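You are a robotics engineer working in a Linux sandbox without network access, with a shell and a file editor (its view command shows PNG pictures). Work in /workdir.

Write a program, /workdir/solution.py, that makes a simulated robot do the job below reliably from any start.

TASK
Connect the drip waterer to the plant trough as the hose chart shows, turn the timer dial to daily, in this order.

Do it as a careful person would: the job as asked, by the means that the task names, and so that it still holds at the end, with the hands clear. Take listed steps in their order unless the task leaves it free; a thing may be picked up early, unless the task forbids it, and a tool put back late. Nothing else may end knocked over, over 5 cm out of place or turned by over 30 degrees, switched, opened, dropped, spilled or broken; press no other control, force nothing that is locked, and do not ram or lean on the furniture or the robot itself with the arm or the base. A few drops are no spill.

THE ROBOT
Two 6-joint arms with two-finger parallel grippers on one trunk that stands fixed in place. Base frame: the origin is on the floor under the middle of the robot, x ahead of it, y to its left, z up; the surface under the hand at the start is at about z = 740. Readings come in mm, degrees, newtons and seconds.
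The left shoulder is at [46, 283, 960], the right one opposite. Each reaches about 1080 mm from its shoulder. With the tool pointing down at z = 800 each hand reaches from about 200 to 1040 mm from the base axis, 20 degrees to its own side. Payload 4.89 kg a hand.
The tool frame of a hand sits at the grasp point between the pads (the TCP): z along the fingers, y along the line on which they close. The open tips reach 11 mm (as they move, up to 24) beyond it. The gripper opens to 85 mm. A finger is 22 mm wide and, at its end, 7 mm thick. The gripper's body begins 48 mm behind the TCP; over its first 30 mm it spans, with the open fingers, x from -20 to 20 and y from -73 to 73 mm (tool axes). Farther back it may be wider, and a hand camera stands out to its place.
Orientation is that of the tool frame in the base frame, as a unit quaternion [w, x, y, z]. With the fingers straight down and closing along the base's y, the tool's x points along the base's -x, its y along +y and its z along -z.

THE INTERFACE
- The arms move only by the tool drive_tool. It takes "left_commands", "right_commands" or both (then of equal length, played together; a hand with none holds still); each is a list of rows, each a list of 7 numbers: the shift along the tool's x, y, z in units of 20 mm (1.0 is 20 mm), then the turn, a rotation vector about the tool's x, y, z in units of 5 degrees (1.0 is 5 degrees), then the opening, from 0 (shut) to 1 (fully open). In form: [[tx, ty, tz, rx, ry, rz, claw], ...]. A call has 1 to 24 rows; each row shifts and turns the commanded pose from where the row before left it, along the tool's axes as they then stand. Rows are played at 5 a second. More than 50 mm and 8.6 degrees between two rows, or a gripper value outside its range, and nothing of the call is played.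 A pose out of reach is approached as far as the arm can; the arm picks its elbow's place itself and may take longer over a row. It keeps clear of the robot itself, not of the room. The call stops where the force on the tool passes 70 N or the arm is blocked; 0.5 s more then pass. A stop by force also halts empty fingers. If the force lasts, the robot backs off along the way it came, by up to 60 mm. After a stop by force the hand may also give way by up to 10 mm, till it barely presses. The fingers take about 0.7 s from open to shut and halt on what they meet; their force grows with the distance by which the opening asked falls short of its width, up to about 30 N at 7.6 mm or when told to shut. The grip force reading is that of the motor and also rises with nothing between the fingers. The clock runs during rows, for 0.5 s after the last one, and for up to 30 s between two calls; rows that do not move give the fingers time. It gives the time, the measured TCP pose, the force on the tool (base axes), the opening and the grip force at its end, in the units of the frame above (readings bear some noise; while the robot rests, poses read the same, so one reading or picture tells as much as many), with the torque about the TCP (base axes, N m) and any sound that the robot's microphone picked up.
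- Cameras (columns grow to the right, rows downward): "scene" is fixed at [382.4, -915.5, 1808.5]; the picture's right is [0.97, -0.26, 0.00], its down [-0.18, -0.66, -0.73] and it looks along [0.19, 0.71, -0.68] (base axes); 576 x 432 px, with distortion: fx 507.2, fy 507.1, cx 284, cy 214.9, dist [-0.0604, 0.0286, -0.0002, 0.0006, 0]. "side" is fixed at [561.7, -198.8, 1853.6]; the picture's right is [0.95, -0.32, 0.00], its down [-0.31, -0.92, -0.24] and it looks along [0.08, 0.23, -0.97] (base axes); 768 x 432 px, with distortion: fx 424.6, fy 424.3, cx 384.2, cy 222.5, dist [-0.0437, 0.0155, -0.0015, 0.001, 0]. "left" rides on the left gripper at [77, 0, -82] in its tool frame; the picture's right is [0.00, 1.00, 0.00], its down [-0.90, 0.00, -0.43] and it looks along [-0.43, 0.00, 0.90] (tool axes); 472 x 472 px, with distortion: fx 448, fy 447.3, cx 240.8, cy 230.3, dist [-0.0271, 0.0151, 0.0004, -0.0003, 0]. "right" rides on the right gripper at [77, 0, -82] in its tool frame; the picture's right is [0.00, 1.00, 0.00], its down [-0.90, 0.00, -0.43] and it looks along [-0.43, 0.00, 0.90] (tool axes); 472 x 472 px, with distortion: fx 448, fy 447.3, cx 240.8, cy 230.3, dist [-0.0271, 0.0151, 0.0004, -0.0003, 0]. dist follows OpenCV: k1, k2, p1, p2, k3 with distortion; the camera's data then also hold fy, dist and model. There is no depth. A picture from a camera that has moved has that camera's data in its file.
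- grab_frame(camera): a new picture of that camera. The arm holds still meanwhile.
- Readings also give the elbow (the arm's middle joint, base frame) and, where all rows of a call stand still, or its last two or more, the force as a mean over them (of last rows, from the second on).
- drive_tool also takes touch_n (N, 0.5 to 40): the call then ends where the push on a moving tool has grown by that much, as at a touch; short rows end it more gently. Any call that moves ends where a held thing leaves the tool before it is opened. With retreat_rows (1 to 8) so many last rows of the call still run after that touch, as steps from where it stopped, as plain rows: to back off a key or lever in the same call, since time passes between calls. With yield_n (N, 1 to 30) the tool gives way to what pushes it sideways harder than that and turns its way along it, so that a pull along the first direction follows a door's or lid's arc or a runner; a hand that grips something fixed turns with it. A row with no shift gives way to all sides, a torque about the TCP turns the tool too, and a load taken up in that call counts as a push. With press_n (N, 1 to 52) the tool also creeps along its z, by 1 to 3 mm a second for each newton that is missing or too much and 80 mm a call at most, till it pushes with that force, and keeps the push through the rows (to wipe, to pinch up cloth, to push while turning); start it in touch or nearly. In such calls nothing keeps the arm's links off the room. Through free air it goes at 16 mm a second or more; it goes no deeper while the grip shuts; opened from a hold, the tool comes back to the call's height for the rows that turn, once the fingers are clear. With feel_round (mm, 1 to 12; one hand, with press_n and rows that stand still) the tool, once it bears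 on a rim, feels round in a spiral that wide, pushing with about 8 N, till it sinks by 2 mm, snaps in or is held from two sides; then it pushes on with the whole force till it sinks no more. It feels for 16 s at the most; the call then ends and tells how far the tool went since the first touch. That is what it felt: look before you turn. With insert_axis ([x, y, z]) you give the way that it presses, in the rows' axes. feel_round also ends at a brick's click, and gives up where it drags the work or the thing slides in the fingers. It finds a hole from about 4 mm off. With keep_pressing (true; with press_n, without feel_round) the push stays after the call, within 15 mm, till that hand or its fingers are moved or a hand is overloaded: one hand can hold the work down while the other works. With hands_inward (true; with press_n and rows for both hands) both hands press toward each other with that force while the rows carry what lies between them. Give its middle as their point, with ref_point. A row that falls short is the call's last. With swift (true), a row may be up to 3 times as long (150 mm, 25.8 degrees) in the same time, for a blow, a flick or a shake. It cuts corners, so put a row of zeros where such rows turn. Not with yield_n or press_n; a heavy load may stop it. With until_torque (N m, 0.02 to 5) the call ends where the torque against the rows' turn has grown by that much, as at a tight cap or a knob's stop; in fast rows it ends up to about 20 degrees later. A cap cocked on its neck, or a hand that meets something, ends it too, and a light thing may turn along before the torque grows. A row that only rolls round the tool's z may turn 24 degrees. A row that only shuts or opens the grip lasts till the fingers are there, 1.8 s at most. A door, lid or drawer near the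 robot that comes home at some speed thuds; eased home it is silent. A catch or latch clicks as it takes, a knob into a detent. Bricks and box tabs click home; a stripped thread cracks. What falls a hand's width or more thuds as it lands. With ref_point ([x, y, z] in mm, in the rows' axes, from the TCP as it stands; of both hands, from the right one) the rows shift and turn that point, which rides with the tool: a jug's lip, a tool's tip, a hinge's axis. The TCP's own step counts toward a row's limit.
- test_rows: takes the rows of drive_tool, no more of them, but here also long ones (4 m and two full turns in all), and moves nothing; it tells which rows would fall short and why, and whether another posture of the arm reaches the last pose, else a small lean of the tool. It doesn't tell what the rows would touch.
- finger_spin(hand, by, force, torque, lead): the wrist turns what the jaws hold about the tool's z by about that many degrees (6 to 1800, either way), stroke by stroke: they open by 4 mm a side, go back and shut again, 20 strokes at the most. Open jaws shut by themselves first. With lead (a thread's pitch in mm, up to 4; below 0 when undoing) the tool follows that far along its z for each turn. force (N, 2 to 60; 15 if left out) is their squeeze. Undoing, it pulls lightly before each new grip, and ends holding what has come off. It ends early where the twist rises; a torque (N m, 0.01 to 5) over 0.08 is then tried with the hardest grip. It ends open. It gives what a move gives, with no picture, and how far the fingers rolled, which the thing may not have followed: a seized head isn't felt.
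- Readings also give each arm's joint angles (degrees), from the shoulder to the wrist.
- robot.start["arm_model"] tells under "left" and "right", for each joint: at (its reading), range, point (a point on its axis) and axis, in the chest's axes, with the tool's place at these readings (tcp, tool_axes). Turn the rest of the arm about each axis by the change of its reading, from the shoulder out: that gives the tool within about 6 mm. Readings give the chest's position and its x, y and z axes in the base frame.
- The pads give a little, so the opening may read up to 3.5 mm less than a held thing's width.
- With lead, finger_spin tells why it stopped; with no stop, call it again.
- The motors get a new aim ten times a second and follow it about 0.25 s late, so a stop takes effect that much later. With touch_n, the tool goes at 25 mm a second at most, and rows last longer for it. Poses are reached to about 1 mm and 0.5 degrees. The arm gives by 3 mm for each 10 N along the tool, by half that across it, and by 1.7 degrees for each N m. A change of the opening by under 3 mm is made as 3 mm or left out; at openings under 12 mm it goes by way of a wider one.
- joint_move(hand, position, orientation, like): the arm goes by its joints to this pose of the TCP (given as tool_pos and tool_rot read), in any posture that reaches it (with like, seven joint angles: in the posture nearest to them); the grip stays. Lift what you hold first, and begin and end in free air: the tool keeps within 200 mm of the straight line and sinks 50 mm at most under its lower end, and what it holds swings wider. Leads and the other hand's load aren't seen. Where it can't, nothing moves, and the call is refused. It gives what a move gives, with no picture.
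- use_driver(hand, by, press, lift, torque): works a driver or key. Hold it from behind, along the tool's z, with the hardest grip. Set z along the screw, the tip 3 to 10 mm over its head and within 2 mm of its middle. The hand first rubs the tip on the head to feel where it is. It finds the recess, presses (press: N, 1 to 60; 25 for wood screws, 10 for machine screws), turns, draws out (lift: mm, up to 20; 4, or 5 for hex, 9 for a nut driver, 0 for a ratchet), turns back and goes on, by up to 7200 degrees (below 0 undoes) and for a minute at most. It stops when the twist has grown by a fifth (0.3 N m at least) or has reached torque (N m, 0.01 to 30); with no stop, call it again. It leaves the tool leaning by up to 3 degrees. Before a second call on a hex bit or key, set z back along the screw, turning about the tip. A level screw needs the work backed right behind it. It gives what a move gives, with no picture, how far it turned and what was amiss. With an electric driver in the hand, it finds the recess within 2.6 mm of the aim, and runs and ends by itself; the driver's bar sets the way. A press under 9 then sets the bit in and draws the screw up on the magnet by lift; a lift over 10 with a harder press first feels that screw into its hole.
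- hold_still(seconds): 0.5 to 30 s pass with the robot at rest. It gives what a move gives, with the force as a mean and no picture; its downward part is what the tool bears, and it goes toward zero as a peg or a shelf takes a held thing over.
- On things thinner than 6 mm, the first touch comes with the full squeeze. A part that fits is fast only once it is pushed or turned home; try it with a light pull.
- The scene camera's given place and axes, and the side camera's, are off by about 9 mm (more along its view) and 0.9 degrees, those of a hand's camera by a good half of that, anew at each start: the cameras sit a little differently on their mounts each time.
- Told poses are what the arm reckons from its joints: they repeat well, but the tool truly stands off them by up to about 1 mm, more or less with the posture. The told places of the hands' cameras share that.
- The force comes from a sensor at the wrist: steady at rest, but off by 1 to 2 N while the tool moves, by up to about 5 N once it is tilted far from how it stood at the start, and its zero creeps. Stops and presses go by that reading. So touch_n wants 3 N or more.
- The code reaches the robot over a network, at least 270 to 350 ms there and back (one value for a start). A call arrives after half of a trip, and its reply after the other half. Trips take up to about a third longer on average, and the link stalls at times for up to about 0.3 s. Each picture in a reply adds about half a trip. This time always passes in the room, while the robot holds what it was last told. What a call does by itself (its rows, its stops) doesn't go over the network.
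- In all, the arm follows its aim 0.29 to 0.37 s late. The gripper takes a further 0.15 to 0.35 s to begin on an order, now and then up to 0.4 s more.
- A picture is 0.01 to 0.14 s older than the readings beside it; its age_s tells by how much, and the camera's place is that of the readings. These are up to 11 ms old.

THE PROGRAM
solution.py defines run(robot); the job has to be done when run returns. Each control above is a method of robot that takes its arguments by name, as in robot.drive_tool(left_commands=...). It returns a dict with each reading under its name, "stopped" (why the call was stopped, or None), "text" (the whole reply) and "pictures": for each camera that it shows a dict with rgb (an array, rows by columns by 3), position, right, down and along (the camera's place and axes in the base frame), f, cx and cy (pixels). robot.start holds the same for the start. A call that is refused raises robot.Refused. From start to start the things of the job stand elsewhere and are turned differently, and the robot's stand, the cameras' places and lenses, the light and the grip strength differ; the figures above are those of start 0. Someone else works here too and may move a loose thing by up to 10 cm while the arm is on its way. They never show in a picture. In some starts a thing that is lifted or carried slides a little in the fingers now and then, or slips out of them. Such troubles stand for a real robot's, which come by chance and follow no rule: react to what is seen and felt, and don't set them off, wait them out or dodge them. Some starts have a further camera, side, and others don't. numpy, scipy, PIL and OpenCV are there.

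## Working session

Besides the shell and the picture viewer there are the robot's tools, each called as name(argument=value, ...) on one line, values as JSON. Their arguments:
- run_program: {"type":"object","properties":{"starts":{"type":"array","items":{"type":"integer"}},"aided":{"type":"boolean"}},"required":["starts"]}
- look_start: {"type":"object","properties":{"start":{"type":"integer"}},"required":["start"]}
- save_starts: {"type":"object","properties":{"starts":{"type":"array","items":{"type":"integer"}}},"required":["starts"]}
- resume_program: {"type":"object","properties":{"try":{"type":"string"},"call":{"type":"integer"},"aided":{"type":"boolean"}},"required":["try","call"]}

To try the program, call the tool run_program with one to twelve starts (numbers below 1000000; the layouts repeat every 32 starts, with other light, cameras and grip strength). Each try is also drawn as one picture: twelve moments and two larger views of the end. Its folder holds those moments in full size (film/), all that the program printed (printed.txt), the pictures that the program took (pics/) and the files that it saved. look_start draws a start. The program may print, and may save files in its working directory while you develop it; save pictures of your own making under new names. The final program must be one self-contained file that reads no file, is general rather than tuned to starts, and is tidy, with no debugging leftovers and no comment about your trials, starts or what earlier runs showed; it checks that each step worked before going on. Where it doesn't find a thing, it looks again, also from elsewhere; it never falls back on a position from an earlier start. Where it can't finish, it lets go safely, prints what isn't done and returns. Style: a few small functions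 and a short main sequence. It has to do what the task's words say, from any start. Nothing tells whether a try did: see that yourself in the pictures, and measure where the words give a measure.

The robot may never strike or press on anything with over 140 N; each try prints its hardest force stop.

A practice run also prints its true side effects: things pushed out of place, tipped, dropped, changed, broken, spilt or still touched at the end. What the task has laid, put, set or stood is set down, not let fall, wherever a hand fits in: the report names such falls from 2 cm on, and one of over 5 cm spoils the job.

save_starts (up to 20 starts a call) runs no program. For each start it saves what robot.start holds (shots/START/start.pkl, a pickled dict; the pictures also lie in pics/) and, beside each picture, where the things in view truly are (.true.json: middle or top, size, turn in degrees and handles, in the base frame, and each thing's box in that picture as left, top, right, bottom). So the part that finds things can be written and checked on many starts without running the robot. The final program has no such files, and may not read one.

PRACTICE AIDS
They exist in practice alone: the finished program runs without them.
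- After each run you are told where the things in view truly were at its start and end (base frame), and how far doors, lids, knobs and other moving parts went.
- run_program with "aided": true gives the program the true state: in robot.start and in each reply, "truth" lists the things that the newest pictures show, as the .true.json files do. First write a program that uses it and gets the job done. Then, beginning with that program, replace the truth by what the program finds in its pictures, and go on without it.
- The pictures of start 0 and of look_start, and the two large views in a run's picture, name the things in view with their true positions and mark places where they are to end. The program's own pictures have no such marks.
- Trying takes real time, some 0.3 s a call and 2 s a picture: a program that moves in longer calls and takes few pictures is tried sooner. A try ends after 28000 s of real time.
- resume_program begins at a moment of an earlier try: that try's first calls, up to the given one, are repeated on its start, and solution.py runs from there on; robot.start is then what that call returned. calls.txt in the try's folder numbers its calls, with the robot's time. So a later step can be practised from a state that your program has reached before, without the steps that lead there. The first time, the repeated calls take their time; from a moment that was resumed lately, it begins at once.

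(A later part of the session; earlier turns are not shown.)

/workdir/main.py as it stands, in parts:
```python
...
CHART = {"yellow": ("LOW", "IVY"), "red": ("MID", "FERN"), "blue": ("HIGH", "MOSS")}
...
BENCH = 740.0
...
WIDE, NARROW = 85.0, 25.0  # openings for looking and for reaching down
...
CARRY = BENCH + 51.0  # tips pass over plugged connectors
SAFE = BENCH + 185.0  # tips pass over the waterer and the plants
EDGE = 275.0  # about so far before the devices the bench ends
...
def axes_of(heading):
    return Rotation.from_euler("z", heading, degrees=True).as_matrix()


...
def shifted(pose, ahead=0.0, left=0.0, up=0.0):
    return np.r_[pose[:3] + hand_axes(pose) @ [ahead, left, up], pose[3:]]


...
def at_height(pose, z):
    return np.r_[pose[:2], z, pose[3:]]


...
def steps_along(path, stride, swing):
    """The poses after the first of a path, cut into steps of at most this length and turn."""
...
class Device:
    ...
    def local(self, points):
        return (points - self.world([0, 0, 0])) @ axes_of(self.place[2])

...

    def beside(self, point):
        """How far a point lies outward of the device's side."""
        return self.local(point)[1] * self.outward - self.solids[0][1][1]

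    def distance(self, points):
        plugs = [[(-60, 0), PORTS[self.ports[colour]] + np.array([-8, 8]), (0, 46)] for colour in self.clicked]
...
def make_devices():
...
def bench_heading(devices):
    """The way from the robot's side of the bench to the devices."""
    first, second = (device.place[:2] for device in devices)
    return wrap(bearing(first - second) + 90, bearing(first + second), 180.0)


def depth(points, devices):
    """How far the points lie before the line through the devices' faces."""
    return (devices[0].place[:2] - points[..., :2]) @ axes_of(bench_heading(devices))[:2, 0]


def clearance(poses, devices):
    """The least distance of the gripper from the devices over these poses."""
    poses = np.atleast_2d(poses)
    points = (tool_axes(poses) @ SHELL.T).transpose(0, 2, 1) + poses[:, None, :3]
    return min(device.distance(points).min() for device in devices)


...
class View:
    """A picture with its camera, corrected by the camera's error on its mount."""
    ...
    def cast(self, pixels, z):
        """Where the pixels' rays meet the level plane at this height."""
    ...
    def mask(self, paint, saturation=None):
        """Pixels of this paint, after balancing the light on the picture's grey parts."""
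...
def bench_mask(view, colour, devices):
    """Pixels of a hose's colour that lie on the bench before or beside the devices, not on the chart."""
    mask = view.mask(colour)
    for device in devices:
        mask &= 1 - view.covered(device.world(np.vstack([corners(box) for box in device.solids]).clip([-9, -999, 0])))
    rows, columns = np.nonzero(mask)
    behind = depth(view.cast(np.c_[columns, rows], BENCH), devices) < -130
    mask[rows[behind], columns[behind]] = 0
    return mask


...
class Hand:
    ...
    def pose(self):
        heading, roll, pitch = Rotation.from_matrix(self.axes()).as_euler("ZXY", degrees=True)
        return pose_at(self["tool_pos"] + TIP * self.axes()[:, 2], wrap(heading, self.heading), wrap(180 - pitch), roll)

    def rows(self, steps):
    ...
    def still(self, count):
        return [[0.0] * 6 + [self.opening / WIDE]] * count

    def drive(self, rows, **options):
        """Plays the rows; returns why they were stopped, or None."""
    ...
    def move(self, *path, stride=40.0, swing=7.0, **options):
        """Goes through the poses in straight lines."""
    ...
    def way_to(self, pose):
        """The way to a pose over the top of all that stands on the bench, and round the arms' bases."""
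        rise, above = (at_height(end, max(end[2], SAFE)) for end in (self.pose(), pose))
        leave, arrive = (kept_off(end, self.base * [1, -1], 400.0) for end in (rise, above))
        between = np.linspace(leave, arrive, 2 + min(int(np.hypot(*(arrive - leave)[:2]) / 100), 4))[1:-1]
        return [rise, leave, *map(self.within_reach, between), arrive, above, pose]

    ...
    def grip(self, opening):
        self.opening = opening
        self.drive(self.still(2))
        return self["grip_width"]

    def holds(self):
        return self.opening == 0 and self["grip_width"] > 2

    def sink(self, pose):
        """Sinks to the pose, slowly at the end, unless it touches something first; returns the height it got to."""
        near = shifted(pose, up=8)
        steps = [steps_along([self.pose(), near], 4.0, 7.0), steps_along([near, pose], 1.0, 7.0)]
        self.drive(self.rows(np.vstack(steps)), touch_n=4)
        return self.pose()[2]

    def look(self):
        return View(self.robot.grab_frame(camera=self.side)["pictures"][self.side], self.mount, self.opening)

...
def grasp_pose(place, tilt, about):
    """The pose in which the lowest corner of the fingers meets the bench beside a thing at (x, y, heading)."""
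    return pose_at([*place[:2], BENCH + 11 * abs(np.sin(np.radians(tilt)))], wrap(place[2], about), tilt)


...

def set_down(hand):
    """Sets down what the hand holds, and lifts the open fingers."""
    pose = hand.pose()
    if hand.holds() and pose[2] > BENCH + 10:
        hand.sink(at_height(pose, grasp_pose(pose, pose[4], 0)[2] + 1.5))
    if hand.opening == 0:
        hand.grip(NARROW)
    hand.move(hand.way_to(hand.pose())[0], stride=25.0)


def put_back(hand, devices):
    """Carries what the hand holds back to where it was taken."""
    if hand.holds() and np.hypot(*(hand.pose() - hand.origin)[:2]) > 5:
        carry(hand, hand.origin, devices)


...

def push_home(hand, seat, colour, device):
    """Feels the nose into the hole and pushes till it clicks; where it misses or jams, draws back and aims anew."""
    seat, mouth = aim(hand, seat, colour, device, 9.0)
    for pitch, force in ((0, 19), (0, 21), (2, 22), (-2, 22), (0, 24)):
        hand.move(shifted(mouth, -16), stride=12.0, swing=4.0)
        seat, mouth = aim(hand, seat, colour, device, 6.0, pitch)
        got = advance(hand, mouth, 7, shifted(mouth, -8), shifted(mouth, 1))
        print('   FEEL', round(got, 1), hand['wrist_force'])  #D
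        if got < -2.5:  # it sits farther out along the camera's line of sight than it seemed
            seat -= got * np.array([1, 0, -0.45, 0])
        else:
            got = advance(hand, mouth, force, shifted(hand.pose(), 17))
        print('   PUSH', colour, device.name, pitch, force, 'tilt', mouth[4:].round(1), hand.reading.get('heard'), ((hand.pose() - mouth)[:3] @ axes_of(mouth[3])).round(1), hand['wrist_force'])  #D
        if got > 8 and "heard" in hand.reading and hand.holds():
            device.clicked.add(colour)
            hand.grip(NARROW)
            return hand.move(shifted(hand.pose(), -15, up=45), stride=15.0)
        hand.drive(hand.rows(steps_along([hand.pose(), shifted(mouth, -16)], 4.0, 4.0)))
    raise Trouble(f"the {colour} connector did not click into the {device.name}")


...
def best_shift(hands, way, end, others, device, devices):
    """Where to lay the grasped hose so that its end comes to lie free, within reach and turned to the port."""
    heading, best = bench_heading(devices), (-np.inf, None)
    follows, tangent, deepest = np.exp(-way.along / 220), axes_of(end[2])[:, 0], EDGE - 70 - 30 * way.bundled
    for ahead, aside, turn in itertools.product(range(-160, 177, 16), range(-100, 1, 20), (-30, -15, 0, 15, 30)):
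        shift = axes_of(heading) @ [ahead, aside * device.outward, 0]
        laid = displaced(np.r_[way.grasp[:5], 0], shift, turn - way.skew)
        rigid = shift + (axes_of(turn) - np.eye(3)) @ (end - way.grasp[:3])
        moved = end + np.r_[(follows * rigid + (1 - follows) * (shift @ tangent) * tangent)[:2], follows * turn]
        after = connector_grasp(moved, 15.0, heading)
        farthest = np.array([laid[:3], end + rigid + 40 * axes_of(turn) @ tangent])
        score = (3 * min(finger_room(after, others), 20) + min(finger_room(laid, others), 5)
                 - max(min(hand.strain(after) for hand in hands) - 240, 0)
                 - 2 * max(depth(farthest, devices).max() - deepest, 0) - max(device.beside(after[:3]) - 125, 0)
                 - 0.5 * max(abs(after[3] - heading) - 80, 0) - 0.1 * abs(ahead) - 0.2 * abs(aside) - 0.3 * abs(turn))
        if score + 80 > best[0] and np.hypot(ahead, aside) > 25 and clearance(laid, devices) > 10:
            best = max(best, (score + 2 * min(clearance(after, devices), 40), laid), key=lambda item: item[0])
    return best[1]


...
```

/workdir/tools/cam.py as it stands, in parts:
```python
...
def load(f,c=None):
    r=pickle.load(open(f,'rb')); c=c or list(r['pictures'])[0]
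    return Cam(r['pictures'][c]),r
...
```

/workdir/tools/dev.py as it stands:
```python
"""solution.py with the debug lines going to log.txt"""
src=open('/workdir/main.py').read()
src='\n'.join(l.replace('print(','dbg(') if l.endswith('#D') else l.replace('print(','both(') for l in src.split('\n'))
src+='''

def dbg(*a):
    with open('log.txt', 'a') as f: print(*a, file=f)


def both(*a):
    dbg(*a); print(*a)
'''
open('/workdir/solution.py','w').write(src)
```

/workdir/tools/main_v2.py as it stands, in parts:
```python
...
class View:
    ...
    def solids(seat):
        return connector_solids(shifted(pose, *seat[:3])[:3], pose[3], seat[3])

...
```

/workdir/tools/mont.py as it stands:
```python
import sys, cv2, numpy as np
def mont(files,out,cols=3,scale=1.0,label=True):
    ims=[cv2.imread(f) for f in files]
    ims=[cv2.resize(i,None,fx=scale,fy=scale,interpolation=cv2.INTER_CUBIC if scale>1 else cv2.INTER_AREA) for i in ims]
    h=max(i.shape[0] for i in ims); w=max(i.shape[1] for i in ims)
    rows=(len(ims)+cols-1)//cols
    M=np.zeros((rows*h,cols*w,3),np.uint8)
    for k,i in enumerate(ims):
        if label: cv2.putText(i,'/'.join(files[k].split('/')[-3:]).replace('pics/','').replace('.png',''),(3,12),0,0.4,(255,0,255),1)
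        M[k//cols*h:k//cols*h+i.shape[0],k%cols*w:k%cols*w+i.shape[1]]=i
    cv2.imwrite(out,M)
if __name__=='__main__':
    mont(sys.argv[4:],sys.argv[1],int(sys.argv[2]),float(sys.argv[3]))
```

View /workdir/view/a.png

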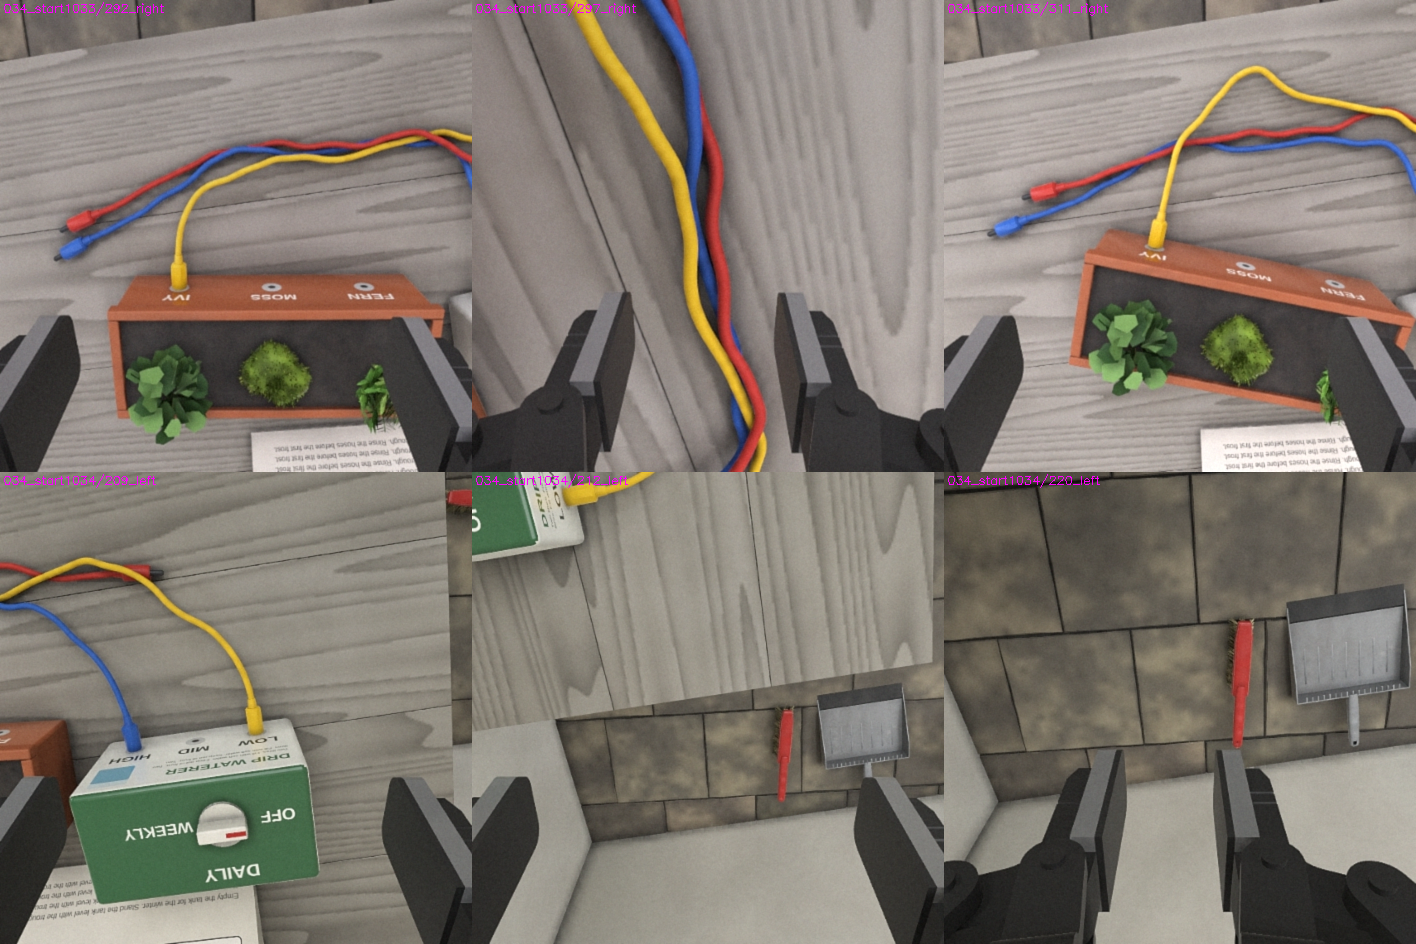

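```bash
cd /workdir && cat > /tmp/b2.py <<'EOF'
    hand = hands[1]; hand.heading = 120.0
    def tr(tag):
        v = robot.grab_frame(camera="scene")
        print(tag, hand.pose().round(1), hand['wrist_force'], hand['grip_width'], [(t['centre'], t['yaw']) for t in v.get("truth", []) if 'trough' in t['name']])
    tr('start')
    p = hand.pose()
    goal = np.array([687., -184, CARRY, 106, 0, 0])
    for step in steps_along([p, at_height(p, CARRY), goal], 12, 5):
        hand.drive(hand.rows(np.array([step])) + hand.still(2))
        tr('step')
EOF
python3 tools/mkresume.py 034_start1033 /tmp/b2.py
```

```text
(no output)
```

resume_program(try="034_start1033", call=258, aided=true)

```text
start 1033: the program ran to its end; ended at 647 s after 20 calls; force stops 0; side effects: drip yellow hose is still touched; drip red hose is still touched; drip blue hose is still touched; picture: runs/035_start1033/film.png
truly, at the start (base frame, mm): yellow hose middle [614.0, -22.0, 745.0]; yellow connector middle [414.0, 185.0, 747.0], turned 38.0 degrees; yellow connector middle [791.0, -247.0, 748.0], turned 121.0 degrees; red hose middle [764.0, -168.0, 744.0]; red connector middle [520.0, -15.0, 747.0], turned 52.0 degrees; red connector middle [1009.0, -321.0, 747.0], turned 48.0 degrees; blue hose middle [637.0, 22.0, 744.0]; blue connector middle [444.0, 237.0, 747.0], turned 33.0 degrees; blue connector middle [838.0, -185.0, 747.0], turned 29.0 degrees; timer dial middle [672.0, 182.0, 879.0], turned to 0.0 degrees (shut 0.0, open 180.0); drip waterer middle [699.0, 177.0, 805.0], turned -39.0 degrees
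truly, at the end (base frame, mm): yellow hose middle [668.0, -80.0, 786.0]; yellow connector middle [609.0, 164.0, 778.0], turned 149.0 degrees; yellow connector middle [881.0, -186.0, 779.0], turned 159.0 degrees; red hose middle [690.0, -130.0, 779.0]; red connector middle [658.0, 125.0, 778.0], turned 148.0 degrees; red connector middle [882.0, -307.0, 748.0], turned 149.0 degrees; blue hose middle [708.0, -146.0, 779.0]; blue connector middle [705.0, 87.0, 778.0], turned -44.0 degrees; blue connector middle [904.0, -297.0, 748.0], turned -178.0 degrees; timer dial middle [672.0, 182.0, 879.0], turned to 0.0 degrees (shut 0.0, open 180.0); plant trough middle [882.0, -72.0, 815.0], turned -54.0 degrees; drip waterer middle [699.0, 177.0, 805.0], turned -39.0 degrees
truly, parts that move: timer dial turns from 0 (shut) to 180 (open) degrees: 0 at the start, 0 to 0 on the way, 0 at the end; kit box lid flap turns from 90 (shut) to 0 (open) degrees: 0 at the start, 0 to 0 on the way, 0 at the end
start [ 710.5 -166.7  740.   121.4    0.     0. ] [ 0.4 -0.8  0.4] 10.1 [([885.0, -71.0, 815.0], -53.0)]
step [ 710.3 -166.8  750.7  121.4    0.     0. ] [ 0.  -0.8 -0.6] 10.1 [([885.0, -71.0, 815.0], -53.0)]
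step [ 710.5 -166.8  760.   121.4    0.     0. ] [-0.4 -0.4 -0.2] 10.1 [([885.0, -71.0, 815.0], -53.0)]
step [ 710.3 -166.   770.4  121.4    0.     0. ] [ 0.  -0.3 -0.6] 10.1 [([885.0, -71.0, 815.0], -53.0)]
step [ 710.4 -167.4  780.9  121.4    0.     0. ] [ 0.1 -0.1 -1. ] 10.1 [([885.0, -71.0, 815.0], -53.0)]
step [ 710.4 -166.2  791.1  121.4    0.     0. ] [ 0.8  0.  -1.1] 10.1 [([885.0, -71.0, 815.0], -53.0)]
step [ 705.2 -170.9  791.4  117.7   -0.1   -0.1] [ 1.5 -0.8 -0.8] 10.1 [([885.0, -71.0, 815.0], -53.0)]
step [ 699.3 -175.5  790.3  113.9   -0.1   -0.1] [ 4.4 -0.6  0.6] 10.1 [([885.0, -71.0, 815.0], -53.0)]
step [ 694.7 -179.9  791.5  109.7   -0.3   -0.4] [10.3 -0.9  0.2] 10.1 [([885.0, -71.0, 815.0], -53.0)]
step [ 687.7 -183.6  791.1  106.1    0.4    0.2] [12.4 -0.6  0. ] 10.1 [([882.0, -72.0, 815.0], -54.0)]
```

```bash
cd /workdir && cat > /tmp/b2.py <<'EOF'
    hand = hands[1]; hand.heading = 120.0
    def tr(tag):
        v = robot.grab_frame(camera="scene")
        print(tag, hand.pose().round(1), hand['wrist_force'], hand['grip_width'], [(t['centre'], t['yaw']) for t in v.get("truth", []) if 'trough' in t['name']])
    tr('start'); hand.look()
    hand.grip(NARROW); tr('open'); hand.look()
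    p = hand.pose()
    for k, step in enumerate(steps_along([p, at_height(p, SAFE)], 25, 5)):
        hand.drive(hand.rows(np.array([step])) + hand.still(2))
        tr('step')
        if k in (1, 3, 5): hand.look()
EOF
python3 tools/mkresume.py 034_start1033 /tmp/b2.py
```

```text
(no output)
```

resume_program(try="034_start1033", call=262, aided=true)

```text
start 1033: the program ran to its end; ended at 661 s after 25 calls; force stops 0; side effects: drip yellow hose is still touched; picture: runs/036_start1033/film.png
truly, at the start (base frame, mm): yellow hose middle [614.0, -22.0, 745.0]; yellow connector middle [414.0, 185.0, 747.0], turned 38.0 degrees; yellow connector middle [791.0, -247.0, 748.0], turned 121.0 degrees; red hose middle [764.0, -168.0, 744.0]; red connector middle [520.0, -15.0, 747.0], turned 52.0 degrees; red connector middle [1009.0, -321.0, 747.0], turned 48.0 degrees; blue hose middle [637.0, 22.0, 744.0]; blue connector middle [444.0, 237.0, 747.0], turned 33.0 degrees; blue connector middle [838.0, -185.0, 747.0], turned 29.0 degrees; timer dial middle [672.0, 182.0, 879.0], turned to 0.0 degrees (shut 0.0, open 180.0); drip waterer middle [699.0, 177.0, 805.0], turned -39.0 degrees
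truly, at the end (base frame, mm): yellow hose middle [687.0, -78.0, 851.0]; yellow connector middle [612.0, 158.0, 779.0], turned 104.0 degrees; yellow connector middle [837.0, -186.0, 781.0], turned -139.0 degrees; red hose middle [706.0, -115.0, 787.0]; red connector middle [659.0, 122.0, 779.0], turned 87.0 degrees; red connector middle [886.0, -314.0, 748.0], turned -123.0 degrees; blue hose middle [731.0, -142.0, 750.0]; blue connector middle [708.0, 85.0, 778.0], turned -43.0 degrees; blue connector middle [935.0, -320.0, 747.0], turned 56.0 degrees; timer dial middle [672.0, 180.0, 879.0], turned to 0.0 degrees (shut 0.0, open 180.0); plant trough middle [859.0, -72.0, 815.0], turned -65.0 degrees; drip waterer middle [699.0, 176.0, 805.0], turned -37.0 degrees
truly, parts that move: timer dial turns from 0 (shut) to 180 (open) degrees: 0 at the start, 0 to 0 on the way, 0 at the end
start [ 700.2 -173.3  741.8  114.6   -0.1    0.4] [ 1.7 -0.6  0.4] 10.1 [([885.0, -71.0, 815.0], -53.0)]
open [ 700.3 -173.5  741.   114.6   -0.1    0.4] [-0.5  0.1  0.3] 24.8 [([885.0, -71.0, 815.0], -53.0)]
step [ 700.3 -173.7  764.6  114.6   -0.1    0.4] [-0.6  0.1 -0.6] 24.8 [([885.0, -71.0, 815.0], -53.0)]
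step [ 700.5 -173.5  786.7  114.6   -0.1    0.4] [-0.2 -0.2 -0.5] 24.8 [([885.0, -71.0, 815.0], -53.0)]
step [ 700.3 -173.7  810.   114.6   -0.1    0.4] [ 1.  -0.3 -0.7] 25.2 [([885.0, -71.0, 815.0], -53.0)]
step [ 699.9 -172.9  832.8  114.6   -0.1    0.4] [ 1.  -0.5 -1.8] 25.2 [([885.0, -71.0, 815.0], -53.0)]
step [ 701.  -173.7  855.3  114.7   -0.1    0.2] [ 3.1  0.9 -3.7] 25.2 [([885.0, -71.0, 815.0], -53.0)]
step [ 700.7 -173.3  877.3  114.7    0.     0.2] [ 6.1  1.6 -6.9] 25.6 [([882.0, -72.0, 815.0], -54.0)]
step [ 699.4 -171.9  900.6  114.4    0.1    0.9] [ 2.6  5.1 -8.6] 25.6 [([872.0, -73.0, 815.0], -59.0)]
step [ 698.9 -172.2  923.1  114.7   -0.     0.3] [  1.1   7.2 -11. ] 25.2 [([859.0, -72.0, 815.0], -65.0)]
```

```bash
cd /workdir && python3 tools/mont.py view/a.png 3 0.9 $(ls runs/036_start1033/pics/*_right.png | tail -5)
```

```text
(no output)
```

View /workdir/view/a.png

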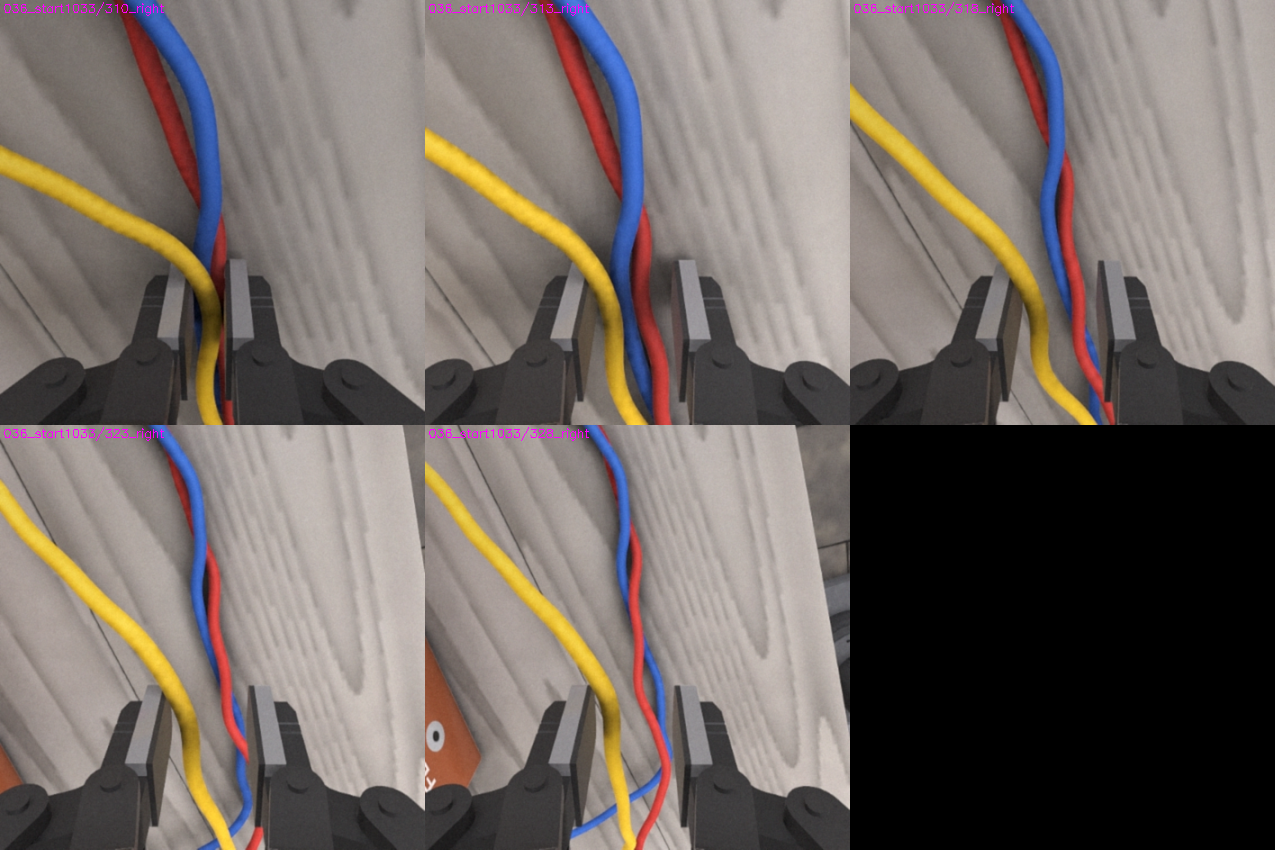

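```bash
cd /workdir && python3 - <<'EOF'
s=open('main.py').read()
def rep(a,b,n=1):
    global s
    assert s.count(a)==n,(s.count(a),a)
    s=s.replace(a,b)
rep('''    def beside(self, point):
        """How far a point lies outward of the device's side."""
        return self.local(point)[1] * self.outward - self.solids[0][1][1]

''','')
rep('''def clearance(poses, devices):''','''def beside(points, devices):
    """How far the points lie beyond the devices' outer sides, along the bench."""
    along = axes_of(bench_heading(devices))[:2, 1]
    return np.max([(points[..., :2] - device.place[:2]) @ along * device.outward - device.solids[0][1][1]
                   for device in devices], axis=0)


def clearance(poses, devices):''')
rep("max(device.beside(after[:3]) - 125, 0)","max(beside(after, devices) - 125, 0)")
rep('''    """Pixels of a hose's colour that lie on the bench before or beside the devices, not on the chart."""''',
    '''    """Pixels of a hose's colour that lie before or beside the devices, not on the chart or on the floor."""''')
rep('''    behind = depth(view.cast(np.c_[columns, rows], BENCH), devices) < -130
    mask[rows[behind], columns[behind]] = 0
''','''    points, labels = view.cast(np.c_[columns, rows], BENCH), cv2.connectedComponents(mask)[1][rows, columns]
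    on_bench = (depth(points, devices) < EDGE) & (beside(points, devices) < 170)
    mask[rows, columns] = np.isin(labels, labels[on_bench]) & (depth(points, devices) > -130)
''')
rep('''def set_down(hand):
    """Sets down what the hand holds, and lifts the open fingers."""
''','''def set_down(hand, devices):
    """Sets down what the hand holds and lifts the fingers, spread so that no hose clings to them."""
''')
rep('''        hand.grip(NARROW)
    hand.move(hand.way_to(hand.pose())[0], stride=25.0)
''','''        hand.grip(NARROW)
    if pose[2] < BENCH + 100:
        hand.move(at_height(hand.pose(), max(hand.pose()[2], BENCH + 30)), stride=15.0)
        hand.grip(np.clip(28 + 2 * clearance(np.linspace(*hand.way_to(hand.pose())[::-1][[0, -1]], 8), devices), NARROW, WIDE))
    hand.move(hand.way_to(hand.pose())[0], stride=25.0)
''')
a=s.index("def set_down(hand"); b=s.index("def put_back(hand")
s=s[:a]+'''def set_down(hand, devices):
    """Sets down what the hand holds and lifts the fingers, spread so that no hose clings to them."""
    pose = hand.pose()
    if hand.holds() and pose[2] > BENCH + 10:
        hand.sink(at_height(pose, grasp_pose(pose, pose[4], 0)[2] + 1.5))
    if hand.opening == 0:
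        hand.grip(NARROW)
    low, high = (at_height(pose, max(hand.pose()[2], z)) for z in (BENCH + 30, SAFE))
    if low[2] < CARRY:
        hand.move(low, stride=15.0)
        hand.grip(np.clip(28 + 2 * clearance(np.linspace(low, high, 8), devices), NARROW, WIDE).item())
    hand.move(high, stride=25.0)


'''+s[b:]
rep("set_down(hand)","set_down(hand, devices)",3)
rep('''def push_home(hand, seat''','''def release(hand):
    """Takes the push off a plugged connector, and lets go of it."""
    push = -hand["wrist_force"] @ axes_of(hand.heading)[:, 0]
    hand.drive(hand.rows(np.array([shifted(hand.pose(), -0.35 * max(push - 4, 0))])))
    print('   release', round(push, 1), hand['wrist_force'])  #D
    hand.grip(NARROW)
    hand.move(shifted(hand.pose(), -15, up=45), stride=15.0)


def push_home(hand, seat''')
rep('''            hand.grip(NARROW)
            return hand.move(shifted(hand.pose(), -15, up=45), stride=15.0)
''','''            return release(hand)
''')
open('main.py','w').write(s)
EOF
cat > /tmp/b2.py <<'EOF'
    hand = hands[1]; hand.heading = 120.0
    waterer.clicked = set(CHART); trough.clicked = {'yellow'}
    real = hand.drive
    def drive(*a, **k):
        r = real(*a, **k)
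        v = robot.grab_frame(camera="scene")
        print(hand.pose().round(1), hand['wrist_force'], hand['grip_width'], [(t['centre'], t['yaw']) for t in v.get("truth", []) if 'trough' in t['name']])
        hand.look()
        return r
    hand.drive = drive
    set_down(hand, devices)
EOF
python3 tools/mkresume.py 034_start1033 /tmp/b2.py
```

```text
(no output)
```

resume_program(try="034_start1033", call=262, aided=true)

```text
start 1033: the program ran to its end; ended at 652 s after 13 calls; force stops 0; side effects: none; picture: runs/037_start1033/film.png
truly, at the start (base frame, mm): yellow hose middle [614.0, -22.0, 745.0]; yellow connector middle [414.0, 185.0, 747.0], turned 38.0 degrees; yellow connector middle [791.0, -247.0, 748.0], turned 121.0 degrees; red hose middle [764.0, -168.0, 744.0]; red connector middle [520.0, -15.0, 747.0], turned 52.0 degrees; red connector middle [1009.0, -321.0, 747.0], turned 48.0 degrees; blue hose middle [637.0, 22.0, 744.0]; blue connector middle [444.0, 237.0, 747.0], turned 33.0 degrees; blue connector middle [838.0, -185.0, 747.0], turned 29.0 degrees; timer dial middle [672.0, 182.0, 879.0], turned to 0.0 degrees (shut 0.0, open 180.0); drip waterer middle [699.0, 177.0, 805.0], turned -39.0 degrees
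truly, at the end (base frame, mm): yellow hose middle [677.0, -78.0, 761.0]; yellow connector middle [609.0, 164.0, 778.0], turned 150.0 degrees; yellow connector middle [887.0, -187.0, 778.0], turned 116.0 degrees; red hose middle [698.0, -126.0, 753.0]; red connector middle [658.0, 125.0, 778.0], turned 149.0 degrees; red connector middle [897.0, -313.0, 747.0], turned 57.0 degrees; blue hose middle [718.0, -141.0, 751.0]; blue connector middle [705.0, 87.0, 778.0], turned -44.0 degrees; blue connector middle [922.0, -307.0, 747.0], turned 80.0 degrees; timer dial middle [672.0, 182.0, 879.0], turned to 0.0 degrees (shut 0.0, open 180.0); plant trough middle [885.0, -71.0, 815.0], turned -53.0 degrees; drip waterer middle [699.0, 177.0, 805.0], turned -39.0 degrees
truly, parts that move: timer dial turns from 0 (shut) to 180 (open) degrees: 0 at the start, 0 to 0 on the way, 0 at the end
[ 700.4 -173.5  740.9  114.6   -0.2    0.3] [-0.6  0.2  0.3] 24.8 [([885.0, -71.0, 815.0], -53.0)]
[ 699.9 -173.6  769.5  114.6   -0.1    0.4] [-0.5  0.3 -0.7] 24.8 [([885.0, -71.0, 815.0], -53.0)]
[ 699.8 -173.6  770.1  114.6   -0.1    0.4] [-0.3 -0.3 -0.2] 84.8 [([885.0, -71.0, 815.0], -53.0)]
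[ 700.5 -173.5  925.4  114.6   -0.2    0.3] [-0.2 -0.3 -0.2] 84.8 [([885.0, -71.0, 815.0], -53.0)]
```

```bash
cd /workdir && cat > tools/masktest.py <<'EOF'
import sys,re,glob,importlib; sys.path[:0]=['.','tools']
import main, main_v7 as old
from main import *; from pics import pic
out=[]
for d in sorted(glob.glob('runs/02[459]_start*')+glob.glob('runs/034_start*')):
    t=open(d+'/log.txt').read()
    cal={m[0]:np.array([float(x) for x in m[1].split()]) for m in re.findall(r'CALIB (\w+) \[([^\]]*)\]',t)}
    devs=w,tr=make_devices(); w.place,tr.place=cal['left'][6:],cal['right'][6:]; tr.outward=-1.0
    for f in sorted(glob.glob(d+'/pics/*_left.png')+glob.glob(d+'/pics/*_right.png'))[12:]:
        p=pic(f)
        if p['position'][2]<880: continue
        v=View(p,cal[f.split('_')[-1][:-4]][:6],85)
        for c in CHART:
            a,b=old.bench_mask(v,c,devs),bench_mask(v,c,devs)
            lost=int(cv2.morphologyEx(a&(1-b),cv2.MORPH_OPEN,np.ones((2,2),np.uint8)).sum())
            if lost>30: out.append((lost,f,c))
from collections import Counter
print(Counter((f.split('/')[1],c) for _,f,c in out))
import pickle; pickle.dump(out,open('/tmp/lost.pkl','wb'))
EOF
time python3 tools/masktest.py
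```

```text
Counter({('029_start1049', 'red'): 38, ('034_start1034', 'red'): 22, ('029_start1046', 'red'): 18, ('029_start1040', 'red'): 13, ('034_start1031', 'red'): 5, ('034_start1025', 'red'): 4, ('034_start1027', 'red'): 4, ('024_start48', 'red'): 3, ('024_start44', 'red'): 2, ('025_start160000', 'red'): 2, ('025_start512012', 'red'): 2, ('034_start1033', 'red'): 2, ('034_start1037', 'red'): 2, ('025_start480010', 'red'): 1, ('029_start1024', 'red'): 1, ('029_start1032', 'red'): 1, ('029_start1035', 'red'): 1, ('034_start1039', 'red'): 1, ('034_start1041', 'red'): 1})
real	1m51.843s
user	1m43.368s
sys	0m5.805s
```

```bash
cd /workdir && python3 - <<'EOF'
import sys,re,pickle; sys.path[:0]=['.','tools']
import main, main_v7 as old
from main import *; from pics import pic
out=pickle.load(open('/tmp/lost.pkl','rb'))
best={}
for lost,f,c in out:
    k=f.split('/')[1]
    if lost>best.get(k,(0,))[0]: best[k]=(lost,f,c)
ims=[]
for k,(lost,f,c) in best.items():
    t=open(f'runs/{k}/log.txt').read()
    cal={m[0]:np.array([float(x) for x in m[1].split()]) for m in re.findall(r'CALIB (\w+) \[([^\]]*)\]',t)}
    devs=w,tr=make_devices(); w.place,tr.place=cal['left'][6:],cal['right'][6:]; tr.outward=-1.0
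    p=pic(f); v=View(p,cal[f.split('_')[-1][:-4]][:6],85)
    a,b=old.bench_mask(v,c,devs),bench_mask(v,c,devs)
    im=p['rgb'][...,::-1].copy(); im[cv2.dilate(a&(1-b),np.ones((3,3),np.uint8))>0]=(0,255,0)
    im=cv2.resize(im,(260,260),interpolation=cv2.INTER_AREA); cv2.putText(im,k[4:]+' '+f[-13:-9],(3,12),0,0.4,(255,0,255),1); ims.append(im)
ims+= [np.zeros_like(ims[0])]*(-len(ims)%5)
cv2.imwrite('view/a.png',np.vstack([np.hstack(ims[i:i+5]) for i in range(0,len(ims),5)]))
EOF
```

```text
(no output)
```

View /workdir/view/a.png

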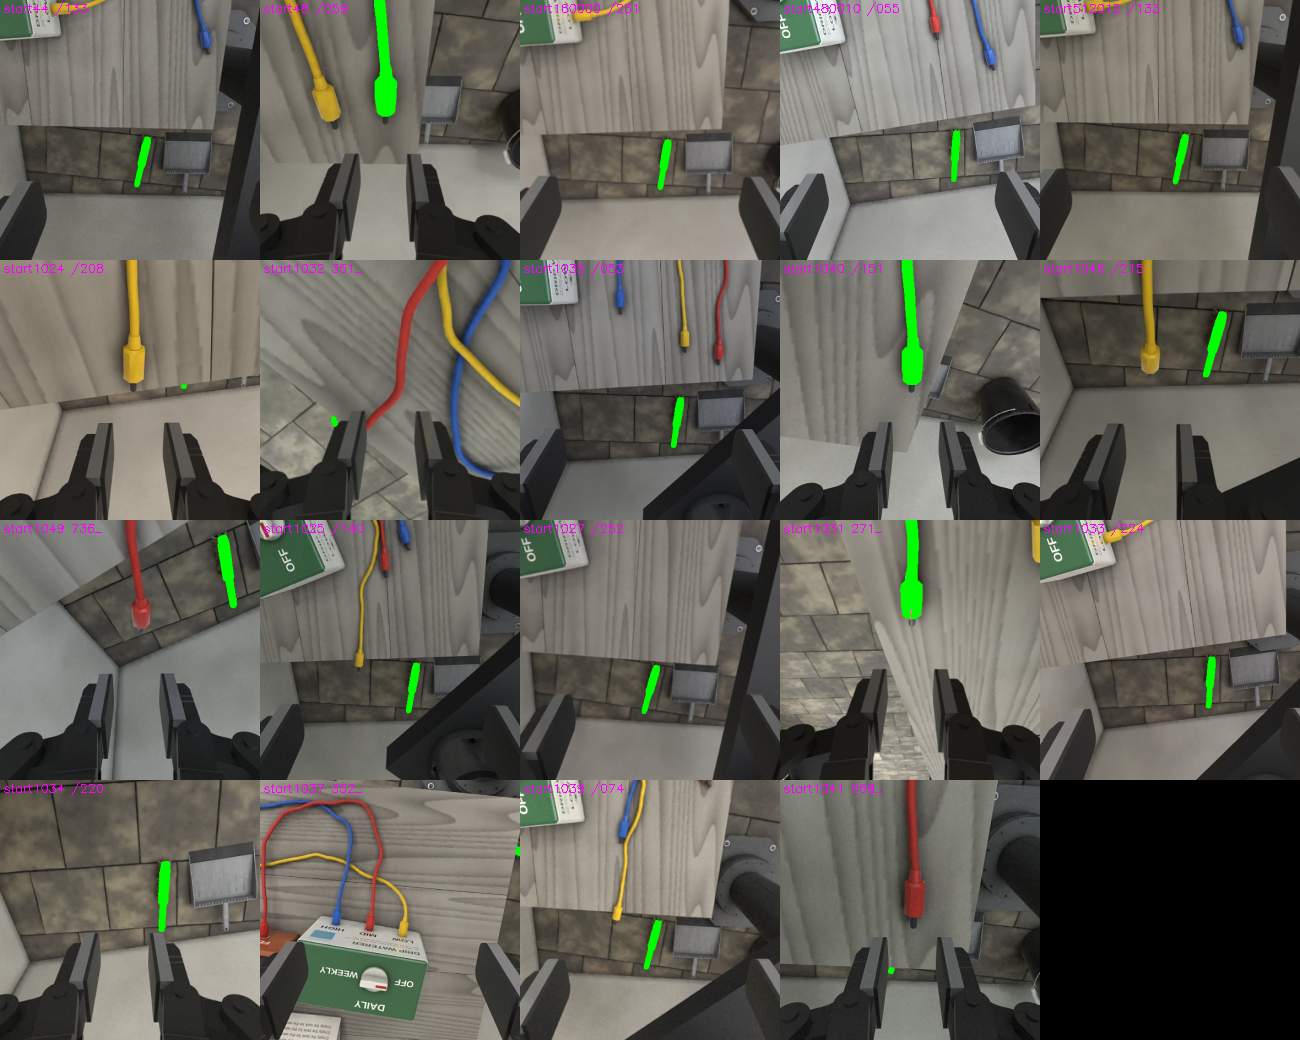

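```bash
cd /workdir && python3 - <<'EOF'
s=open('main.py').read()
a='''    on_bench = (depth(points, devices) < EDGE) & (beside(points, devices) < 170)
    mask[rows, columns] = np.isin(labels, labels[on_bench]) & (depth(points, devices) > -130)
'''
assert a in s
s=s.replace(a,'''    mask[rows, columns] = np.isin(labels, labels[beside(points, devices) < 170]) & (depth(points, devices) > -130)
''')
open('main.py','w').write(s)
EOF
python3 tools/masktest.py; python3 - <<'EOF'
import pickle
out=pickle.load(open('/tmp/lost.pkl','rb'))
print(sorted(out)[::-1][:6])
EOF
```

```text
Counter({('029_start1049', 'red'): 38, ('034_start1034', 'red'): 22, ('029_start1046', 'red'): 18, ('029_start1040', 'red'): 9, ('034_start1025', 'red'): 4, ('034_start1027', 'red'): 4, ('024_start44', 'red'): 2, ('024_start48', 'red'): 2, ('025_start160000', 'red'): 2, ('025_start512012', 'red'): 2, ('034_start1033', 'red'): 2, ('034_start1037', 'red'): 2, ('025_start480010', 'red'): 1, ('029_start1024', 'red'): 1, ('029_start1035', 'red'): 1, ('034_start1031', 'red'): 1, ('034_start1039', 'red'): 1, ('034_start1041', 'red'): 1})
[(2113, 'runs/029_start1049/pics/736_right.png', 'red'), (1943, 'runs/029_start1049/pics/715_left.png', 'red'), (1899, 'runs/029_start1049/pics/616_left.png', 'red'), (1871, 'runs/029_start1049/pics/666_left.png', 'red'), (1798, 'runs/029_start1049/pics/556_left.png', 'red'), (1770, 'runs/034_start1034/pics/220_left.png', 'red')]
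```

```bash
cd /workdir && cp main.py tools/main_v8.py && python3 tools/dev.py && python3 -m py_compile solution.py
```

```text
(no output)
```

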